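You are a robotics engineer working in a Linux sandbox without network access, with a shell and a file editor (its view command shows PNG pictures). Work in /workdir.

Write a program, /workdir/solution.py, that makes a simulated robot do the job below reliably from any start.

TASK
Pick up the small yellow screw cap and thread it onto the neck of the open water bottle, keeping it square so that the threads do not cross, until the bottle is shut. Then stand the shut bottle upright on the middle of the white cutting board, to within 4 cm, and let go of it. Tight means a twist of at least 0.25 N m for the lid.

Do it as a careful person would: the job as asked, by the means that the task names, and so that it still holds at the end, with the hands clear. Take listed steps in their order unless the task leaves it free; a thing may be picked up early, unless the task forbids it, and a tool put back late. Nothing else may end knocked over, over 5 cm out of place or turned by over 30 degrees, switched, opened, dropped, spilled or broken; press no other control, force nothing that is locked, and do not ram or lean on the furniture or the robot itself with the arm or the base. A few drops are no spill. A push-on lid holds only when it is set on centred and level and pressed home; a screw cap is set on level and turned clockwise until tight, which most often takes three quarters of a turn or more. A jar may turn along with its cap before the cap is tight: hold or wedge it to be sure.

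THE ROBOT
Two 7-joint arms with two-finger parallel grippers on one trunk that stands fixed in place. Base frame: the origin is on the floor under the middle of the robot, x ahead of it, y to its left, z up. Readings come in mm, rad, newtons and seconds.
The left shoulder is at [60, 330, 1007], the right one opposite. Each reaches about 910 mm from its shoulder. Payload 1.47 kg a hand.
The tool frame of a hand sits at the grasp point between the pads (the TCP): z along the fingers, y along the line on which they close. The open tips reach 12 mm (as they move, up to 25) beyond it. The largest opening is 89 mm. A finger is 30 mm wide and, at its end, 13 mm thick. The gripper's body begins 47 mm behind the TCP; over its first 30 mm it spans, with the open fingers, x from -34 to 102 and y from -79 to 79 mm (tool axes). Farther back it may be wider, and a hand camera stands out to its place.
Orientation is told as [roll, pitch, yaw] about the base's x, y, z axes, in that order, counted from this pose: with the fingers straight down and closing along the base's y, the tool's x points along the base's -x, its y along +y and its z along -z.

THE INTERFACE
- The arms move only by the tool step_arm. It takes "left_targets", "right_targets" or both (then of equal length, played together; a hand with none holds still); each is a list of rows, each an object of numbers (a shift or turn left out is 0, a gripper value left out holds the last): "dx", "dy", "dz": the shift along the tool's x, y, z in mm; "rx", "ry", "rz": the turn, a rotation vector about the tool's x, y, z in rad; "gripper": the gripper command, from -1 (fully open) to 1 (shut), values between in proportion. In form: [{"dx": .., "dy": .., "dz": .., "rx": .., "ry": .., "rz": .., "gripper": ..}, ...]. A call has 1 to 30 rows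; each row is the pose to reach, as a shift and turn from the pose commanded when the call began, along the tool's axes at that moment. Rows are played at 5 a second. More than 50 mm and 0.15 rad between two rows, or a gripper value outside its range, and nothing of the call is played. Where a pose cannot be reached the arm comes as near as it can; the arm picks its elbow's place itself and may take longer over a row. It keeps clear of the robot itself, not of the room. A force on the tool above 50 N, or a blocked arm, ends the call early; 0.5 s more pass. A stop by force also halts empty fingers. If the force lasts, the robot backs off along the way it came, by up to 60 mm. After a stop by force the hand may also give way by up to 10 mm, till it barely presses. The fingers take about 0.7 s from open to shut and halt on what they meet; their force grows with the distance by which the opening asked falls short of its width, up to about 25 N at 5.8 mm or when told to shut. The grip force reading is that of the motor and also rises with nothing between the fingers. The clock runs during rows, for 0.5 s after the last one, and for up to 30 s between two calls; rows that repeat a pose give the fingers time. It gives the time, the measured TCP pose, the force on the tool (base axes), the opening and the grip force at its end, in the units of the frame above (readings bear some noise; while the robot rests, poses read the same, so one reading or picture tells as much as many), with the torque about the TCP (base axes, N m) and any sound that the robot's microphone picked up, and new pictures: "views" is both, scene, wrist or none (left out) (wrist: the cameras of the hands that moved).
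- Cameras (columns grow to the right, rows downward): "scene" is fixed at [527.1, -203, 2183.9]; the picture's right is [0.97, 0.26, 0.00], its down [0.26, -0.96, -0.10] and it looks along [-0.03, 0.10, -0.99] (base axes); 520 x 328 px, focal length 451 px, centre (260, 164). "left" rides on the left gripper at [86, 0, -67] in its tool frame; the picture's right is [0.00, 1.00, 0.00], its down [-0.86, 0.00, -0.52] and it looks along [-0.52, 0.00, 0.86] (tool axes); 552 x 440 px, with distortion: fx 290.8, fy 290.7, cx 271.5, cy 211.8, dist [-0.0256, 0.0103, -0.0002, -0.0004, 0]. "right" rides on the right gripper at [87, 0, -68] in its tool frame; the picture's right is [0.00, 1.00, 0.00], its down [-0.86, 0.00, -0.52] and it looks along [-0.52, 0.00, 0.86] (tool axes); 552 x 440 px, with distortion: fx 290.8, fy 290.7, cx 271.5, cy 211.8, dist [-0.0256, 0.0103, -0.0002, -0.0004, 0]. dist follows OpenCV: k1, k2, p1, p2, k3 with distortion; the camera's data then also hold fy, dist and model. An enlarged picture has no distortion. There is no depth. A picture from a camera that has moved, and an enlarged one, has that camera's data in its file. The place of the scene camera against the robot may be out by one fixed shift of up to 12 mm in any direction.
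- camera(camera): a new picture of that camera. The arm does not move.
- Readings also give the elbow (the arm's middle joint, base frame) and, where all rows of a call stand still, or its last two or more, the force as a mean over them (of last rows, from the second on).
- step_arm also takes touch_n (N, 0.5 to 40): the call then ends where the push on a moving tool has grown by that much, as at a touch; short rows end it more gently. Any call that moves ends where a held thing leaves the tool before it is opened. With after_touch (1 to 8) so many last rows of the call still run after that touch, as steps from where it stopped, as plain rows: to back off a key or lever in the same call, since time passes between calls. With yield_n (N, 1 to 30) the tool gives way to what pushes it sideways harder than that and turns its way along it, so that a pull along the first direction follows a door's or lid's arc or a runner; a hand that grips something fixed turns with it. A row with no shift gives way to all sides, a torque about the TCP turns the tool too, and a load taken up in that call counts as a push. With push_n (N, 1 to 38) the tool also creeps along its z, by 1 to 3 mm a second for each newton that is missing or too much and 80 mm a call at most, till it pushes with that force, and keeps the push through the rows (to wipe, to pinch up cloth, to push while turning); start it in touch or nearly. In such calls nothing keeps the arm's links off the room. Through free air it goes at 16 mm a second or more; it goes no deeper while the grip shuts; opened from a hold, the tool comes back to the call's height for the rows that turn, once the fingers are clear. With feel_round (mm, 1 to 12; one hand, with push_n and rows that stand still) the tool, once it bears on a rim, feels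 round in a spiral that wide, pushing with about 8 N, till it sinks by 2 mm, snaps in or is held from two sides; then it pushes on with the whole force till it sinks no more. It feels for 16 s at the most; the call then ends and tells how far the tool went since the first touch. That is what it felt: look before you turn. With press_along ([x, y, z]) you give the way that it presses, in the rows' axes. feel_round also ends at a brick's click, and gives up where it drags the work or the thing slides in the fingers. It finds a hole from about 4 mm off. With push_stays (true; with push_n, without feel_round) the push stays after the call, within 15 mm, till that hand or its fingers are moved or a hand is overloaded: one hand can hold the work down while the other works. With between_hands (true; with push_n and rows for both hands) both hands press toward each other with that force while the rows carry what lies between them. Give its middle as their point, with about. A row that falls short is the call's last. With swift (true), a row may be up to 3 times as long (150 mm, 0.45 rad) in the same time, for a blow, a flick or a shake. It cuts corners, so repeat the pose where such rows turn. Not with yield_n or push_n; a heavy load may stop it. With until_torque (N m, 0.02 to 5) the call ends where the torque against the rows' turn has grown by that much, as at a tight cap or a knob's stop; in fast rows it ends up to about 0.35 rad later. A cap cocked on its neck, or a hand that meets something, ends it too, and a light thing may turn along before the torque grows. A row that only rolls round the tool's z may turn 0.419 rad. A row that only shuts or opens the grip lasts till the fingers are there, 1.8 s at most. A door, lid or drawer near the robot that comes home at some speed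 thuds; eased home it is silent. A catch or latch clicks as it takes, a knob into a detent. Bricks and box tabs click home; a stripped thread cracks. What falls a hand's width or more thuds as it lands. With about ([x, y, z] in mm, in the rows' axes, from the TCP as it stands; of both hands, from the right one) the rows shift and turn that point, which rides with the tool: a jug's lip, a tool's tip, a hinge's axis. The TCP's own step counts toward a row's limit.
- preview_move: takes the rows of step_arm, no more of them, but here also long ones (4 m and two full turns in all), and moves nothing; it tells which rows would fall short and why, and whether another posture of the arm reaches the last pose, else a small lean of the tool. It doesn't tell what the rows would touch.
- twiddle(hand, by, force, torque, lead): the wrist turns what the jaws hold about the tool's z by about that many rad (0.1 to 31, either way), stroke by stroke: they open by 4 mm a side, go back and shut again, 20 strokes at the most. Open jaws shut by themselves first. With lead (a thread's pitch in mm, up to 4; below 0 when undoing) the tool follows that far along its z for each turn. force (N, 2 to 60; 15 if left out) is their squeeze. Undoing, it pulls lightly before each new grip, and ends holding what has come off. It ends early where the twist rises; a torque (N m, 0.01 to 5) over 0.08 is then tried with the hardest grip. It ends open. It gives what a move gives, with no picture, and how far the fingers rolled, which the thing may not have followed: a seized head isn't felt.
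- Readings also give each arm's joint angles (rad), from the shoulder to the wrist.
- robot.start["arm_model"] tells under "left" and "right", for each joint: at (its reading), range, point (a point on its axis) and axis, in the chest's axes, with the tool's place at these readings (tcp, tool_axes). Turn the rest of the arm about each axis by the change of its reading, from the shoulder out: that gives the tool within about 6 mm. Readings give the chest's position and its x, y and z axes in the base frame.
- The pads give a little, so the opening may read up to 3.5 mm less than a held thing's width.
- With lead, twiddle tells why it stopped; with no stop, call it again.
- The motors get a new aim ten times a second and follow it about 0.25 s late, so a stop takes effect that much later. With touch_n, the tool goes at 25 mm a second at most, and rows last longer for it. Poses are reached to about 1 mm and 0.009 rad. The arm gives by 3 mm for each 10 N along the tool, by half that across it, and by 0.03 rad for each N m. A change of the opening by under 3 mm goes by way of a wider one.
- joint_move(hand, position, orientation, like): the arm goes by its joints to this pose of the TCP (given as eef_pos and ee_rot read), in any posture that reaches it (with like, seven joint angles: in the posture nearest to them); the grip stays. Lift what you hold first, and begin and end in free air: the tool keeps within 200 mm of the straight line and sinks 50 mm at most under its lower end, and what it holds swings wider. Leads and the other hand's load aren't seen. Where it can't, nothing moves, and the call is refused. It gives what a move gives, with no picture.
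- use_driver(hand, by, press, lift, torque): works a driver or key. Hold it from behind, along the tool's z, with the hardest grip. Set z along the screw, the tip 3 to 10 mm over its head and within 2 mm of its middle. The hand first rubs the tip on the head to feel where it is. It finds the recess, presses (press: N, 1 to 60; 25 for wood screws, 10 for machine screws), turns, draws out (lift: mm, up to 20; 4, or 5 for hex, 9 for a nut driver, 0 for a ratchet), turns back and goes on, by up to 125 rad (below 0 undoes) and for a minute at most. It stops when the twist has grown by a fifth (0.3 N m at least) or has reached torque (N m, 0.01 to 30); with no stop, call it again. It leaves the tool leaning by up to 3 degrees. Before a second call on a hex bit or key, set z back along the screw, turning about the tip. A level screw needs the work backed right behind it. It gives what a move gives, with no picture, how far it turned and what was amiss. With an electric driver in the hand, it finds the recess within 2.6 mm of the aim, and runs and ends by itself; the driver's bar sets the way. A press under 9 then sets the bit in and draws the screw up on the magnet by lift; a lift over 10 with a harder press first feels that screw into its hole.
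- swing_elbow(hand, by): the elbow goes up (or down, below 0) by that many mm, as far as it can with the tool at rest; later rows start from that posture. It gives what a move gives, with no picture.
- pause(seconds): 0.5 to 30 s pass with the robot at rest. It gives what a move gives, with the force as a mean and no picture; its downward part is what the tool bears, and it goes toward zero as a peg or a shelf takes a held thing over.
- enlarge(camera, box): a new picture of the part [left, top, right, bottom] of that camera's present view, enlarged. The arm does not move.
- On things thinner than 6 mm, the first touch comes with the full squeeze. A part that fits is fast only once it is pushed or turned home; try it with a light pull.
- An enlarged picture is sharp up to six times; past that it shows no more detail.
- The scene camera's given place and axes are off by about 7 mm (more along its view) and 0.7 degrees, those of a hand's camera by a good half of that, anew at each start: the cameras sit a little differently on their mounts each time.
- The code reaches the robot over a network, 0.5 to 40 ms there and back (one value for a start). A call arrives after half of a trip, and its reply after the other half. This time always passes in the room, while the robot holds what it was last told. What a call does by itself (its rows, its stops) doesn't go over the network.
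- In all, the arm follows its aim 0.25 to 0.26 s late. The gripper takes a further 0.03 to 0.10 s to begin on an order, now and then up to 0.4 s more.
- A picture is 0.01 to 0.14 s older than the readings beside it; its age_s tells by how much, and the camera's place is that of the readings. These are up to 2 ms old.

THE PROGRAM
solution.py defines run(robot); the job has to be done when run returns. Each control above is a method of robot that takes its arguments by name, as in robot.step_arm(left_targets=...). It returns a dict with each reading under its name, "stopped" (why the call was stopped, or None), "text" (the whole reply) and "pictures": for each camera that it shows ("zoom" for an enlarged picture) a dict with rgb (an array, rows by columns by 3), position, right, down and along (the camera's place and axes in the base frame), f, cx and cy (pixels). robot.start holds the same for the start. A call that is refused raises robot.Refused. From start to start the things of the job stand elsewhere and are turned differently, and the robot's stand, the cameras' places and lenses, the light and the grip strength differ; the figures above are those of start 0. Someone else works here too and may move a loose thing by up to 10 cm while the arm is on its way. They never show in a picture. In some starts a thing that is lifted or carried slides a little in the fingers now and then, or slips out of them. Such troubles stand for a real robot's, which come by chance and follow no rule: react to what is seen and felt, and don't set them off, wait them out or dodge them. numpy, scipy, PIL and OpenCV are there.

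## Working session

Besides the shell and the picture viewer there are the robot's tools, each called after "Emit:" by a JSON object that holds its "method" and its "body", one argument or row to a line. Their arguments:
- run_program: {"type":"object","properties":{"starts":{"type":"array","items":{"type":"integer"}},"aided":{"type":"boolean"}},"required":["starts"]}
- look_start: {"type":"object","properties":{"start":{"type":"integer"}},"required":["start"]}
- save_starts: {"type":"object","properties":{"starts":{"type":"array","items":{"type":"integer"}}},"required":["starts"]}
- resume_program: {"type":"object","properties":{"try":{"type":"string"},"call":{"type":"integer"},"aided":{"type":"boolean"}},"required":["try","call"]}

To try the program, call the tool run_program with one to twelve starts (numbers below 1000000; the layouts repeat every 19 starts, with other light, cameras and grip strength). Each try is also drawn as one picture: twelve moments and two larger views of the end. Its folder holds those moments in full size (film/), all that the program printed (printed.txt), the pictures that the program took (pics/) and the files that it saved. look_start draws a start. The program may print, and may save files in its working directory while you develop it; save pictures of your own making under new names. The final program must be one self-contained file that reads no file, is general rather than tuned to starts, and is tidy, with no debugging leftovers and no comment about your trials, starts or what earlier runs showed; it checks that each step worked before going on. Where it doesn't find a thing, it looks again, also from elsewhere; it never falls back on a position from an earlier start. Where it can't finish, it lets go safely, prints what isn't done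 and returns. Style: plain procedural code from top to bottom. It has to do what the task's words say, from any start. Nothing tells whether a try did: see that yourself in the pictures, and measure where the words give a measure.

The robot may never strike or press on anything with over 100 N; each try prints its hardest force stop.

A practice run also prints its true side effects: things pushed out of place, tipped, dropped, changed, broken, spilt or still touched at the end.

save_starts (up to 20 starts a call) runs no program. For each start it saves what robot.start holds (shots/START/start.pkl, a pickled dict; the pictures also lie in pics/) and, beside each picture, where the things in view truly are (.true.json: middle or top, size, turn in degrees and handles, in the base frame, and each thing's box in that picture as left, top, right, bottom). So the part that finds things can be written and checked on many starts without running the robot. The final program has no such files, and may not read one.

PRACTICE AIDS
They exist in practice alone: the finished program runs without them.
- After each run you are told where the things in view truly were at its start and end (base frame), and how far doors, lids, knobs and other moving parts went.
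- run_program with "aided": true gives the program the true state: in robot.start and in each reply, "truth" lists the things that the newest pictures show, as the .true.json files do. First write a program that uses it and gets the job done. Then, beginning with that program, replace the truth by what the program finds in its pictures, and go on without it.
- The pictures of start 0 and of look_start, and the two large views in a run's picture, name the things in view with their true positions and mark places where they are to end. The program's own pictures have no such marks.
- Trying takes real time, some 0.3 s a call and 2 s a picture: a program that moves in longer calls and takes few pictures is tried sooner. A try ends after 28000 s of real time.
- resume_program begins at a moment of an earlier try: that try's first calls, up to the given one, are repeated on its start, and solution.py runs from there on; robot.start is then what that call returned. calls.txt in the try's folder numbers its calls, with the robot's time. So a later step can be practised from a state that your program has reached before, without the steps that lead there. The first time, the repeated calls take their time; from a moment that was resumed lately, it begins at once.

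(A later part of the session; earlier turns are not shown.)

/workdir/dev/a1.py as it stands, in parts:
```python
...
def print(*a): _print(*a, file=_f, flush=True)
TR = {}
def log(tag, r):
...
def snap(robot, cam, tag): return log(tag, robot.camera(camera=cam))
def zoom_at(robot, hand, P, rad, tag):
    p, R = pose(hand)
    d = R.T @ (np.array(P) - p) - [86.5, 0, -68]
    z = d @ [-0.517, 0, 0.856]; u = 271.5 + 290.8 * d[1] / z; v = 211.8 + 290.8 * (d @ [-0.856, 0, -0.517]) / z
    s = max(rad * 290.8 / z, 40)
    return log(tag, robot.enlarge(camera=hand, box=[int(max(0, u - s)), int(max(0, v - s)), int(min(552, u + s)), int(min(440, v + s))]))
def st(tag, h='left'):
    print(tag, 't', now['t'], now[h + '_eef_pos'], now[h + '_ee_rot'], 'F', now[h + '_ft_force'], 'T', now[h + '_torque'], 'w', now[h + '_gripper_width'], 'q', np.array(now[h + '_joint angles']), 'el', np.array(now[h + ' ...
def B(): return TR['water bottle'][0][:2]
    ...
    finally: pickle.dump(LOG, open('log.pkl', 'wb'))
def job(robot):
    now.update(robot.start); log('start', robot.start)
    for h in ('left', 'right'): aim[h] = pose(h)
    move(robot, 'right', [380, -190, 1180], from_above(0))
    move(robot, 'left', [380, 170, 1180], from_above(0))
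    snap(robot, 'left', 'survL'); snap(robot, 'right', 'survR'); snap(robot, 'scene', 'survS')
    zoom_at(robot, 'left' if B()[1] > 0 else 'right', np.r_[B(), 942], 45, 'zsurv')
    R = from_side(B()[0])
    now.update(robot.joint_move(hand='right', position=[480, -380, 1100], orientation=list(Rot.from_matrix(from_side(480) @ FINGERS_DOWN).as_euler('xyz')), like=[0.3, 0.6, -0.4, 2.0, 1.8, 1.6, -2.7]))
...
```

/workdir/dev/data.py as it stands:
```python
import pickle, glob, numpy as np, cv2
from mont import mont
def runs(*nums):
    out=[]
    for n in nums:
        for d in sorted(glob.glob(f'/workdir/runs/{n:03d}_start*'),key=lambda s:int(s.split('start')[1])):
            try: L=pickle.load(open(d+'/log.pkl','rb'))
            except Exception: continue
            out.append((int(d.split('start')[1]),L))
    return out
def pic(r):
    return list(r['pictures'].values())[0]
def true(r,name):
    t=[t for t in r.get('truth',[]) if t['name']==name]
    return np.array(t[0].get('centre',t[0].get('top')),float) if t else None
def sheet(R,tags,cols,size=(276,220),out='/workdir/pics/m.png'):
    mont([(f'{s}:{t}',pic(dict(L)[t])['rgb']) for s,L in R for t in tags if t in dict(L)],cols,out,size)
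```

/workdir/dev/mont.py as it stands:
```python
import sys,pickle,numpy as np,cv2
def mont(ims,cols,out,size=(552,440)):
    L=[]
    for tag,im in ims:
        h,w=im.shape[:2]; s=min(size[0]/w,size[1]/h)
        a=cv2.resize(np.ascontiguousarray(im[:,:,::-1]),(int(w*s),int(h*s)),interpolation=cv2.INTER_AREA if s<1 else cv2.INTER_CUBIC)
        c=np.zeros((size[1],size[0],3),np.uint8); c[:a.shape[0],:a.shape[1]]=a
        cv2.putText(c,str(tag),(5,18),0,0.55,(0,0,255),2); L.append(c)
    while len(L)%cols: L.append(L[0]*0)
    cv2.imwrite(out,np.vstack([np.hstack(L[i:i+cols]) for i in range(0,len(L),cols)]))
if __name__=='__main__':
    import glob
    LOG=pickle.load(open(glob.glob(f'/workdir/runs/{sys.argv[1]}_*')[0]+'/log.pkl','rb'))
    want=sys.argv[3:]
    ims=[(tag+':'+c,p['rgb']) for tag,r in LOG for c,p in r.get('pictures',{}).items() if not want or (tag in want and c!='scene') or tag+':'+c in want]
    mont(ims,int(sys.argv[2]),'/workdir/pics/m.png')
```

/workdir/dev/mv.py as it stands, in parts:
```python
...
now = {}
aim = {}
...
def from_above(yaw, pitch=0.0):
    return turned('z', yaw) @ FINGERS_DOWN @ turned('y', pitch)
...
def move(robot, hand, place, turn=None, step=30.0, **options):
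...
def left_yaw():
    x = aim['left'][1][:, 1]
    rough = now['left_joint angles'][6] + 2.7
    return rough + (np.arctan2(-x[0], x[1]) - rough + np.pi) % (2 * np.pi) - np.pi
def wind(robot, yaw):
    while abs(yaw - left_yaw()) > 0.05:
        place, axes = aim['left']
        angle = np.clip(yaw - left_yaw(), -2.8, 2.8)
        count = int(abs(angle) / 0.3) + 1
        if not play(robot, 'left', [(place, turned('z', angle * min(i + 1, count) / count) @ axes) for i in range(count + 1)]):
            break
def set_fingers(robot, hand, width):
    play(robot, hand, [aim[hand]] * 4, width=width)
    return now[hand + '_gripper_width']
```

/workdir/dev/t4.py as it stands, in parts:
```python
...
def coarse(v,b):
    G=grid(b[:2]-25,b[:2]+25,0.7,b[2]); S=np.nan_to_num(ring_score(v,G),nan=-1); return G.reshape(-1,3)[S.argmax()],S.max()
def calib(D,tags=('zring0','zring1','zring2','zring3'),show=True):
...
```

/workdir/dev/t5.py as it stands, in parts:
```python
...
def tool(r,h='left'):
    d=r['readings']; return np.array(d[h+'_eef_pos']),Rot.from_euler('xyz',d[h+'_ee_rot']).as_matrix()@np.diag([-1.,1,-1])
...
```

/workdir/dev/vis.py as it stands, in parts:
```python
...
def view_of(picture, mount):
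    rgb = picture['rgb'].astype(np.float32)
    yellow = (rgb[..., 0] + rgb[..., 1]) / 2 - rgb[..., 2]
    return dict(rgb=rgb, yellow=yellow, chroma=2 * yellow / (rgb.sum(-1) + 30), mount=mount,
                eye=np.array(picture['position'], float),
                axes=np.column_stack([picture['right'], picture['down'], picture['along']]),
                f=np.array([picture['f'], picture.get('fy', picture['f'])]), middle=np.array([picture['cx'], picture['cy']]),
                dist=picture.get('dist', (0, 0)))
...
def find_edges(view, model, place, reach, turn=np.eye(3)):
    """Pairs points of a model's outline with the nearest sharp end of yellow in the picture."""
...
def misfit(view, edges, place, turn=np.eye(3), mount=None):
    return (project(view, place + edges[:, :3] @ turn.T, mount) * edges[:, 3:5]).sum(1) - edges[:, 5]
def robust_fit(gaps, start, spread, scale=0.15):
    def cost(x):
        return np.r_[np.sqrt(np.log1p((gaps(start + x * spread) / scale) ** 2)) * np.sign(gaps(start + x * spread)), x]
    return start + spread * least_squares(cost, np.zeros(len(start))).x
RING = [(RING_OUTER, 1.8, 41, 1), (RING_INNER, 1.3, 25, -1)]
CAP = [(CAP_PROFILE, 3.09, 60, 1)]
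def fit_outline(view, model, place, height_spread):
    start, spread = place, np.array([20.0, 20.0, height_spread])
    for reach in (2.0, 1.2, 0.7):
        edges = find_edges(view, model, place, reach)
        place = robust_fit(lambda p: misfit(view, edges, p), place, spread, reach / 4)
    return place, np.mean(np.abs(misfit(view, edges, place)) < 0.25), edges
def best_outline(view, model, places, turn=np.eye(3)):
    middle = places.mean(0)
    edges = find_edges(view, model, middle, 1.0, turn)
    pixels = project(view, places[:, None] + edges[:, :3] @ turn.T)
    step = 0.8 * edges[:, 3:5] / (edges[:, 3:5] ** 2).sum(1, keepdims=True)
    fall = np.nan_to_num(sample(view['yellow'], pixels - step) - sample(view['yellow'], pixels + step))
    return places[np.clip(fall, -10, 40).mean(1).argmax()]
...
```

```bash
cd /workdir/dev; cat > t7.py <<'E'
from t5 import *
import vis
DS=[(s,dict(L)) for s,L in runs(15,16)]
DS=[(s,D,calib(D)[:2]) for s,D in DS if 'zloose' in D]
def fit_held2(view, place, axes, sp):
    x, z = np.meshgrid(np.arange(-12, 12, 0.7), np.arange(6, 30, 0.7))
    places = place + np.column_stack([x.ravel(), 0 * x.ravel(), z.ravel()]) @ axes.T
    level = axes @ np.diag([-1., 1, -1])
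    start = axes.T @ (best_outline(view, CAP, places) - place)
    def pose(x): return place + axes @ x[:3], level @ Rot.from_rotvec([0, x[3], 0]).as_matrix()
    x = np.r_[start, 0]
    for reach in (2.5, 1.5, 1.0, 0.7):
        edges = find_edges(view, CAP, pose(x)[0], reach, pose(x)[1])
        x = robust_fit(lambda x: misfit(view, edges, *pose(x)), x, np.array([10, 2, 10, sp]), reach / 4)
    return x, np.mean(np.abs(misfit(view, edges, *pose(x))) < 0.25), edges, pose(x)
for name,fe in (('lin',lambda v:v['yellow']),('sqrt',lambda v:v['yellow']*17/np.sqrt(v['rgb'].sum(-1)+30)),('chroma',lambda v:v['chroma']*150)):
  for sp in (0.1,1e-5):
    A=[]
    for s,D,(mount,m) in DS:
        row=[]
        for t in ('zgrip','zover','zloose'):
            v=view_of(pic(D[t]),mount); v['yellow']=fe(v).astype(np.float32); p,Rt=tool(D[t]); x,q,E,(c,T)=fit_held2(v,p,Rt,sp)
            if t=='zgrip': x0=x; row+=[np.degrees(x[3]),q]
            elif t=='zover':
                row+=[*(x-x0)[:3],np.degrees(x[3]),q]
                vv=view_of(pic(D[t]),mount); b=true(D[t],'water bottle'); m3=fit_outline(vv,RING,coarse(vv,np.r_[b[:2],m[2]])[0],0.005)[0]
            else: row+=[*(Rt.T@(c-m3)),np.degrees(x[3]),q]
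        A.append(row)
    A=np.array(A); print(name,sp,'\n',np.median(A,0),'\n',A.std(0))
E
python3 t7.py
```

```text
lin 0.1 
 [-0.18  0.87 -1.13  0.04  0.65 -1.22  0.75  0.04 -0.19  0.8  -0.98  0.87] 
 [0.35 0.05 0.68 0.54 0.37 0.77 0.06 1.06 0.27 0.68 3.26 0.08]
lin 1e-05 
 [-0.    0.87 -0.6   0.03  0.14 -0.    0.75  0.4  -0.2   0.47 -0.    0.85] 
 [0.   0.05 0.52 0.51 0.19 0.   0.05 1.27 0.28 0.47 0.   0.15]
sqrt 0.1 
 [-0.68  0.9  -0.93  0.06  0.58 -1.8   0.87  0.25 -0.22  0.43 -1.05  0.93] 
 [0.39 0.03 0.53 0.52 0.22 0.62 0.03 2.61 0.25 2.04 5.88 0.1 ]
sqrt 1e-05 
 [-0.    0.9  -0.75  0.06  0.34 -0.    0.87  0.42 -0.35  0.31 -0.    0.92] 
 [0.   0.03 0.49 0.51 0.21 0.   0.06 2.52 0.27 2.37 0.   0.19]
chroma 0.1 
 [-1.47  0.93 -0.95  0.08  0.57 -2.18  0.9   0.66 -0.13  0.21 -1.93  0.77] 
 [0.35 0.05 0.61 0.51 0.39 0.82 0.04 3.74 0.26 2.54 8.23 0.1 ]
chroma 1e-05 
 [-0.    0.9  -1.05  0.06  0.52 -0.    0.83  0.71 -0.1  -0.15 -0.    0.75] 
 [0.   0.05 0.6  0.52 0.41 0.   0.05 1.74 0.27 1.3  0.   0.11]
```

```bash
cd /workdir/dev; python3 - <<'E'
s=open('a1.py').read()
head=s[:s.index('def job(robot):')]
open('dbg.py','w').write(head)
open('a2.py','w').write('''
def lid(robot):
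    snap(robot, 'left', 'tr'); return TR['lid'][0].copy()
def pick(robot, C, yaw, pitch, g):
    R = from_above(yaw, pitch); P = C - R @ [g[0], 0, g[1]]
    move(robot, 'left', np.r_[aim['left'][0][:2], 1000], from_above(left_yaw())); wind(robot, yaw)
    move(robot, 'left', np.r_[P[:2], 1000], R, width=50); move(robot, 'left', P + [0, 0, 15], R)
    move(robot, 'left', P, R, step=3, touch_n=3); st('at')
    set_fingers(robot, 'left', 0); st('grip')
    move(robot, 'left', P + [0, 0, 90], R)
def put(robot, S, yaw, pitch, g, high=880):
    R = from_above(yaw, pitch); P = S - R @ [g[0], 0, g[1]]
    move(robot, 'left', np.r_[aim['left'][0][:2], high], from_above(left_yaw())); wind(robot, yaw)
    move(robot, 'left', np.r_[P[:2], high], from_above(yaw)); move(robot, 'left', np.r_[P[:2], high], R); st('lean')
    move(robot, 'left', P + [0, 0, 12], R); move(robot, 'left', P - [0, 0, 6], R, step=1.5, touch_n=2); st('put')
    set_fingers(robot, 'left', 46)
    move(robot, 'left', P + [0, 0, 100], R, step=15); move(robot, 'left', P + [0, 0, 200], from_above(yaw))
def looks(robot, name):
    C = lid(robot); print(name, TR['lid'][1])
    move(robot, 'left', np.r_[C[:2] + [-40, 70], 1130], from_above(1.0), width=89); snap(robot, 'left', name + '_full')
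    zoom_at(robot, 'left', C, 40, name + '_far')
    for k, yaw in enumerate((0.5, 2.3, 4.1)):
        wind(robot, yaw); move(robot, 'left', np.r_[C[:2], 1005], from_above(yaw))
        zoom_at(robot, 'left', C, 32, name + '_z%d' % k)
    return C
def job(robot):
    now.update(robot.start); log('start', robot.start)
    for h in ('left', 'right'): aim[h] = pose(h)
    move(robot, 'right', [380, -450, 1180], from_above(0))
    move(robot, 'left', np.r_[B(), 1100], from_above(0.4))
    zoom_at(robot, 'left', np.r_[B(), 942], 35, 'zring0')
    for k, yaw in enumerate((4.6, 2.5, 0.4)):
        wind(robot, yaw); move(robot, 'left', np.r_[B(), 1005], from_above(yaw))
        zoom_at(robot, 'left', np.r_[B(), 942], 28, 'zring%d' % (k + 1))
    move(robot, 'left', [560, 150, 1060], from_above(0.4))
    C = lid(robot); C0 = C.copy()
    mat = np.r_[C0[:2] + [-110, 80], 742]; wood = np.r_[C0[:2] + [-240, 100], 740]; board = np.r_[TR['board'][0][:2] + [-20, 60], TR['board'][0][2]]
    p1, p2 = np.radians(-25), np.radians(65)
    for state in ('side', 'down', 'side2', 'up'):
        flat = state in ('down', 'up')
        C[2] = (748.5 if not flat else 758) + (0 if state == 'side' else 0)
        g = (3, 25) if not flat else (-11, 21.3)
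        h = 6.5 if flat else 16
        pick(robot, C, 1.9 if state != 'side' else 1.2, p1, g); put(robot, mat + [0, 0, h], 1.9, p2, g)
        C = looks(robot, state + '_mat')
        if state == 'side2': continue
        gv = (0, 20 if flat else 14)
        for name, S in (('wood', wood), ('board', board), ('mat', mat)):
            pick(robot, C, 1.9, 0, gv); put(robot, S + [0, 0, h], 1.9, 0, gv, 1000)
            C = looks(robot, state + '_' + name) if name != 'mat' else lid(robot)
            C[2] = S[2] + h
''')
E
cat mv.py dbg.py a2.py > ../solution.py
```

```text
(no output)
```

Emit:
{"method": "run_program", "body": {
  "starts": [0,13],
  "aided": true
}}

```text
start 0: the program ran to its end; ended at 483 s after 342 calls; force stops 0; side effects: bottle/cap was dropped, not set down; picture: runs/017_start0/film.png
truly, at the start (base frame, mm): water bottle middle [432.0, -178.0, 846.0], turned 11.0 degrees; board top [741.0, -221.0, 751.0], turned -5.0 degrees; lid middle [650.0, 100.0, 748.0], turned -180.0 degrees
truly, at the end (base frame, mm):

start 13: the program ran to its end; ended at 474 s after 342 calls; force stops 0; side effects: bottle/cap was dropped, not set down; picture: runs/017_start13/film.png
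truly, at the start (base frame, mm): water bottle middle [406.0, -221.0, 846.0], turned -112.0 degrees; board top [630.0, -250.0, 752.0], turned -90.0 degrees; lid middle [600.0, 100.0, 748.0], turned -180.0 degrees
truly, at the end (base frame, mm): water bottle middle [406.0, -221.0, 846.0], turned -112.0 degrees; board top [630.0, -250.0, 752.0], turned -90.0 degrees; lid middle [489.0, 181.0, 748.0], turned -136.0 degrees; part-peeled melon middle [734.0, 155.0, 794.0], turned 157.0 degrees; lead sleeve middle [595.0, 383.0, 745.0], turned -177.0 degrees; data lead plug middle [656.0, 345.0, 745.0], turned -179.0 degrees; red lead middle [635.0, 380.0, 745.0]; power lead plug middle [673.0, 368.0, 745.0], turned 157.0 degrees; tool rest middle [741.0, -28.0, 761.0], turned -179.0 degrees; data lead middle [586.0, 481.0, 744.0]; power lead middle [607.0, 520.0, 745.0]
```

```bash
cd /workdir/runs; for s in 0 13; do grep "^grip\|^put\|^at \|'name'" 017_start$s/dbg.txt | sed -e 's/q \[.*el \[[^]]*\]//' -e "s/'name': 'lid', //" -e "s/'size': \[32.0, 32.0, 13.0\],//" -e 's/stopped in row.*asked;.*got/STOP/' -e 's/: the force on the tool.*lies on the//' -e 's/T \[[^]]*\]//' | cut -c1-150 | head -34; done
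```

```text
at t 29.6 [647.3, 92.6, 772.4] [0.0, -0.436, 1.201] F [-0.8, -0.1, 0.6]  w 50.2   []
grip t 31.4 [647.3, 92.6, 772.4] [0.0, -0.436, 1.201] F [0.2, 0.5, 1.0]  w 31.7   []
put t 44.5 [531.8, 203.4, 765.9] [-0.004, 1.135, 1.901] F [-0.2, 0.5, -0.1]  w 31.7  stopped in row 10 (left hand) []
side_mat {'centre': [541.0, 182.0, 758.0],  'yaw': -161.0, 'tilt': 90, 'foot_top_z': [736.0, 779.0]}
at t 71.5 [539.8, 181.9, 772.3] [0.002, -0.002, 1.901] F [-0.4, -0.2, 0.6]  w 50.2   []
grip t 73.2 [539.8, 181.9, 772.6] [0.002, -0.002, 1.901] F [0.8, -1.0, 0.7]  w 31.3   []
put t 84.1 [410.9, 200.0, 770.2] [-0.002, 0.003, 1.9] F [0.2, -0.3, 0.7]  w 31.3  stopped in row 11 (left hand) []
side_wood {'centre': [412.0, 200.0, 756.0],  'yaw': -161.0, 'tilt': 89, 'foot_top_z': [734.0, 777.0]}
at t 109.7 [411.5, 200.4, 770.3] [0.0, 0.0, 1.899] F [-0.1, 0.0, 0.1]  w 49.8   []
grip t 111.4 [411.6, 200.2, 770.5] [-0.001, 0.0, 1.899] F [0.2, 0.7, -0.4]  w 31.2   []
put t 123.3 [630.9, -57.2, 972.7] [-0.004, 0.003, 1.904] F [-0.9, 0.4, 0.0]  w 31.2   ['left hand out of reach, approached as far as the arm can: row 
side_board {'centre': [621.0, -28.0, 748.0],  'yaw': 168.0, 'tilt': 180, 'foot_top_z': [742.0, 755.0]}
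at t 146.1 [620.8, -28.5, 781.1] [-0.002, 0.002, 1.9] F [-1.1, -0.6, 0.1]  w 49.6   []
grip t 147.9 [620.8, -28.5, 781.2] [-0.002, 0.002, 1.9] F [0.5, -0.6, -0.4]  w 0.1   []
put t 160.1 [540.4, 179.7, 766.6] [0.002, 0.002, 1.902] F [0.2, -0.1, -0.2]  w 0.1  stopped in row 14 (left hand) []
at t 172.0 [604.9, 4.0, 925.2] [-0.005, -0.341, 1.901] F [-0.3, -0.3, -0.2]  w 49.7   ['left hand out of reach, approached as far as the arm can: row 
grip t 173.7 [604.8, 4.1, 925.2] [-0.005, -0.341, 1.901] F [-0.8, 0.2, 0.5]  w 0.0   []
put t 185.2 [535.6, 193.8, 765.7] [0.005, 1.131, 1.904] F [-0.7, 0.5, -0.4]  w 0.0  stopped in row 12 (left hand) []
down_mat {'centre': [621.0, -28.0, 748.0],  'yaw': 168.0, 'tilt': 180, 'foot_top_z': [742.0, 755.0]}
at t 212.2 [620.9, -28.3, 768.5] [-0.002, 0.0, 1.902] F [0.4, 0.4, 0.4]  w 50.1   []
grip t 214.2 [621.0, -28.2, 768.5] [-0.002, 0.0, 1.902] F [0.0, 0.4, 0.2]  w 31.6   []
put t 226.2 [409.7, 200.1, 766.3] [0.0, -0.002, 1.903] F [0.0, -0.6, -0.3]  w 31.6  stopped in row 10 (left hand) []
down_wood {'centre': [409.0, 201.0, 746.0],  'yaw': 169.0, 'tilt': 180, 'foot_top_z': [740.0, 753.0]}
at t 251.4 [409.5, 201.7, 766.6] [0.002, 0.0, 1.901] F [0.5, -0.7, 0.7]  w 49.6   []
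grip t 253.2 [409.5, 201.7, 766.6] [0.002, 0.0, 1.901] F [-0.4, -0.1, 0.4]  w 31.7   []
put t 263.6 [627.6, -57.1, 980.3] [-0.005, -0.002, 1.901] F [-0.4, -0.3, -0.8]  w 31.7   ['left hand out of reach, approached as far as the arm can: r
down_board {'centre': [610.0, -56.0, 748.0],  'yaw': 155.0, 'tilt': 180, 'foot_top_z': [742.0, 755.0]}
at t 287.1 [610.1, -56.5, 777.6] [0.004, 0.004, 1.897] F [-0.6, -0.1, 0.6]  w 50.0   []
grip t 289.0 [610.1, -56.8, 779.2] [0.0, 0.0, 1.904] F [0.1, 0.0, 3.0]  w 0.0   []
put t 300.7 [540.8, 180.2, 766.5] [-0.002, 0.0, 1.896] F [-0.2, 0.0, 0.3]  w 0.0  stopped in row 11 (left hand) []
at t 313.2 [594.4, -9.1, 928.2] [-0.001, -0.337, 1.901] F [0.6, 0.5, 0.0]  w 49.5   ['left hand out of reach, approached as far as the arm can: row 7 
grip t 315.1 [594.4, -9.1, 928.2] [-0.001, -0.337, 1.901] F [-0.3, -0.2, 0.1]  w 0.2   []
put t 326.5 [533.0, 202.6, 765.8] [-0.005, 1.134, 1.892] F [0.5, -0.7, 0.9]  w 0.2  stopped in row 10 (left hand) []
side2_mat {'centre': [611.0, -57.0, 748.0],  'yaw': 158.0, 'tilt': 180, 'foot_top_z': [742.0, 755.0]}
at t 30.2 [597.4, 92.4, 771.9] [0.002, -0.435, 1.197] F [0.0, -0.1, -0.2]  w 50.3   []
grip t 31.7 [597.5, 92.5, 771.8] [0.002, -0.435, 1.197] F [0.3, 0.7, -1.3]  w 32.0   []
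put t 44.7 [482.1, 202.5, 766.3] [-0.003, 1.133, 1.897] F [0.1, -0.3, 0.1]  w 32.0  stopped in row 10 (left hand) []
side_mat {'centre': [493.0, 182.0, 758.0],  'yaw': -161.0, 'tilt': 90, 'foot_top_z': [736.0, 780.0]}
at t 71.2 [492.3, 182.8, 772.1] [0.0, -0.002, 1.901] F [-0.2, -0.4, 0.2]  w 49.5   []
grip t 72.7 [492.3, 182.8, 772.1] [0.0, -0.002, 1.901] F [-0.3, -0.2, -0.3]  w 31.4   []
put t 83.3 [360.5, 199.9, 769.9] [0.0, -0.002, 1.901] F [0.7, 0.9, 0.1]  w 31.4  stopped in row 10 (left hand) []
side_wood {'centre': [356.0, 198.0, 756.0],  'yaw': -161.0, 'tilt': 90, 'foot_top_z': [736.0, 775.0]}
at t 108.6 [355.8, 197.6, 769.5] [-0.002, -0.002, 1.902] F [0.0, -0.6, 0.0]  w 49.7   []
grip t 110.1 [355.8, 197.6, 769.5] [-0.002, -0.002, 1.899] F [0.8, -0.4, 0.3]  w 31.1   []
put t 121.6 [579.3, -146.6, 924.3] [0.002, 0.005, 1.901] F [-0.3, -0.5, -0.4]  w 31.1   ['left hand out of reach, approached as far as the arm can: ro
side_board {'centre': [579.0, -147.0, 768.0],  'yaw': -161.0, 'tilt': 90, 'foot_top_z': [748.0, 789.0]}
at t 142.1 [578.1, -146.6, 781.8] [0.0, -0.003, 1.899] F [0.7, 0.0, 0.1]  w 49.4   []
grip t 143.8 [578.1, -146.5, 781.7] [0.0, -0.004, 1.908] F [0.1, -0.3, 0.9]  w 31.7   []
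put t 155.8 [490.2, 180.0, 770.1] [0.0, 0.0, 1.899] F [0.2, 0.0, -0.6]  w 31.7  stopped in row 11 (left hand) []
at t 167.7 [497.1, 160.8, 772.1] [0.002, -0.435, 1.901] F [0.4, -0.2, 0.5]  w 50.3   []
grip t 169.5 [497.1, 160.9, 772.0] [0.002, -0.435, 1.901] F [0.7, -0.5, -0.7]  w 31.4   []
put t 180.6 [485.4, 193.5, 768.0] [0.002, 1.136, 1.899] F [0.5, 0.3, 0.5]  w 31.4  stopped in row 11 (left hand) []
down_mat {'centre': [491.0, 179.0, 758.0],  'yaw': -160.0, 'tilt': 89, 'foot_top_z': [736.0, 779.0]}
at t 206.3 [491.7, 179.7, 777.5] [0.001, 0.0, 1.904] F [0.2, -1.1, -0.1]  w 49.5   []
grip t 208.2 [492.3, 179.8, 779.2] [0.0, 0.001, 1.908] F [-0.9, 0.0, 4.5]  w 0.3   []
put t 219.2 [359.5, 199.4, 764.6] [0.0, 0.0, 1.901] F [0.2, 0.7, -0.4]  w 0.3  stopped in row 12 (left hand) []
down_wood {'centre': [491.0, 179.0, 748.0],  'yaw': 171.0, 'tilt': 180, 'foot_top_z': [742.0, 755.0]}
at t 244.2 [490.9, 179.4, 767.1] [-0.002, -0.004, 1.9] F [-0.2, -0.1, -0.8]  w 50.2   []
grip t 245.8 [490.9, 179.8, 767.2] [0.007, -0.002, 1.901] F [0.4, 0.6, -0.4]  w 31.2   []
put t 258.2 [592.2, -143.4, 895.0] [-0.005, 0.008, 1.9] F [-0.2, -0.1, -0.3]  w 31.2   ['left hand out of reach, approached as far as the arm can: row
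down_board {'centre': [588.0, -149.0, 759.0],  'yaw': 175.0, 'tilt': 180, 'foot_top_z': [752.0, 766.0]}
at t 278.8 [587.5, -148.7, 779.2] [-0.002, 0.0, 1.899] F [-0.2, -0.8, 0.3]  w 49.6   []
grip t 280.6 [587.7, -148.7, 779.5] [-0.003, 0.002, 1.899] F [0.1, -0.9, 0.0]  w 31.7   []
put t 292.2 [490.3, 180.2, 769.0] [-0.002, 0.003, 1.899] F [0.1, -0.5, -0.2]  w 31.7  stopped in row 11 (left hand) []
at t 304.2 [493.0, 172.5, 772.2] [0.002, -0.438, 1.904] F [0.1, -0.2, 0.0]  w 49.4   []
grip t 305.7 [493.0, 172.4, 772.2] [0.002, -0.438, 1.904] F [-0.5, 0.1, 0.0]  w 31.6   []
put t 316.8 [482.5, 202.3, 766.2] [-0.006, 1.135, 1.894] F [-0.7, 0.2, 0.2]  w 31.6  stopped in row 11 (left hand) []
side2_mat {'centre': [489.0, 181.0, 758.0],  'yaw': -161.0, 'tilt': 89, 'foot_top_z': [736.0, 779.0]}
```

```bash
cd /workdir/dev; python3 -c "
from data import *
R=dict(runs(17))
ims=[]
for s,names in ((0,['side_mat','side_wood','side_board','down_wood']),(13,['side_mat','side_wood','side_board','down_wood','down_board','up_mat','up_wood','up_board'])):
  D=dict(R[s])
  for n in names:
    for t in ('far','z0','z1','z2'):
        im=pic(D[n+'_'+t])['rgb']; h,w=im.shape[:2]; ims.append((f'{s}{n}{t}',im[h//2-160:h//2+140,w//2-160:w//2+160]))
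mont(ims,8,'/workdir/pics/m.png',(240,225))"
```

```text
(no output)
```

View /workdir/pics/m.png

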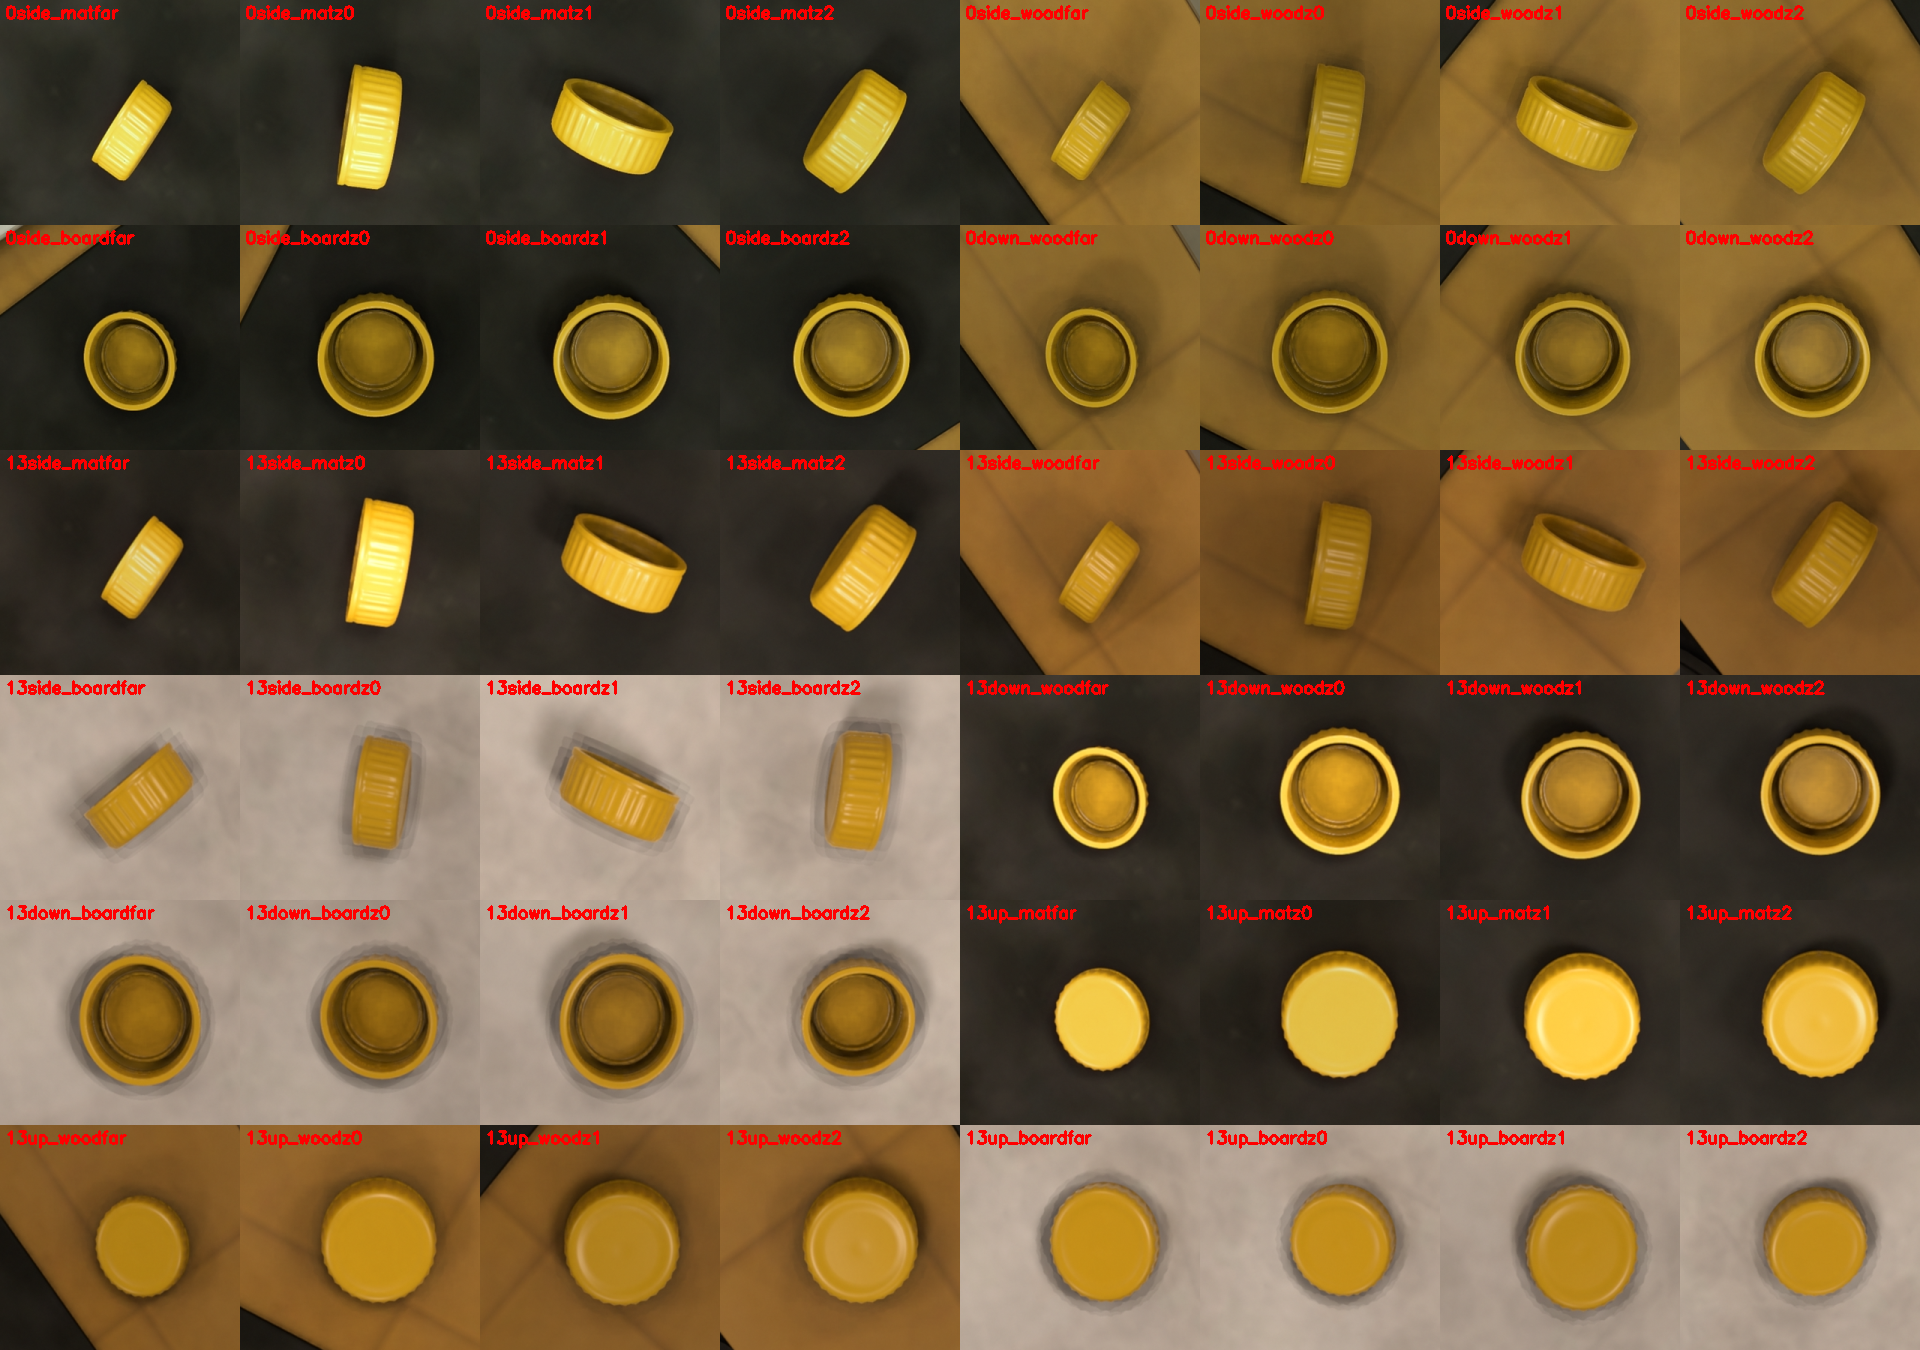

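```bash
cd /workdir/dev; cat > t8.py <<'E'
from t5 import *
from scipy import ndimage
def tint(v):
    r,g,b=np.moveaxis(v['rgb'],-1,0); return (g-0.55*r-0.44*b)/(r+40)
R17=dict(runs(17))
ims=[]
for s,names in ((0,['side_wood','down_wood','side_board']),(13,['side_wood','down_board','up_wood'])):
    D=dict(R17[s])
    for n in names:
        for t in ('full','z1'):
            v=view_of(pic(D[n+'_'+t]),np.zeros(6)); a=np.clip(tint(v)*900+70,0,255).astype(np.uint8); ims.append((f'{s}{n}',np.dstack([a]*3)))
for s,L in runs(15)[1:3]+runs(16)[:6]:
    v=view_of(pic(dict(L)['survR' if s%2 else 'survL']),np.zeros(6)); a=np.clip(tint(v)*900+70,0,255).astype(np.uint8); ims.append((s,np.dstack([a]*3)))
mont(ims,4,'/workdir/pics/m.png',(460,367))
E
python3 t8.py
```

```text
(no output)
```

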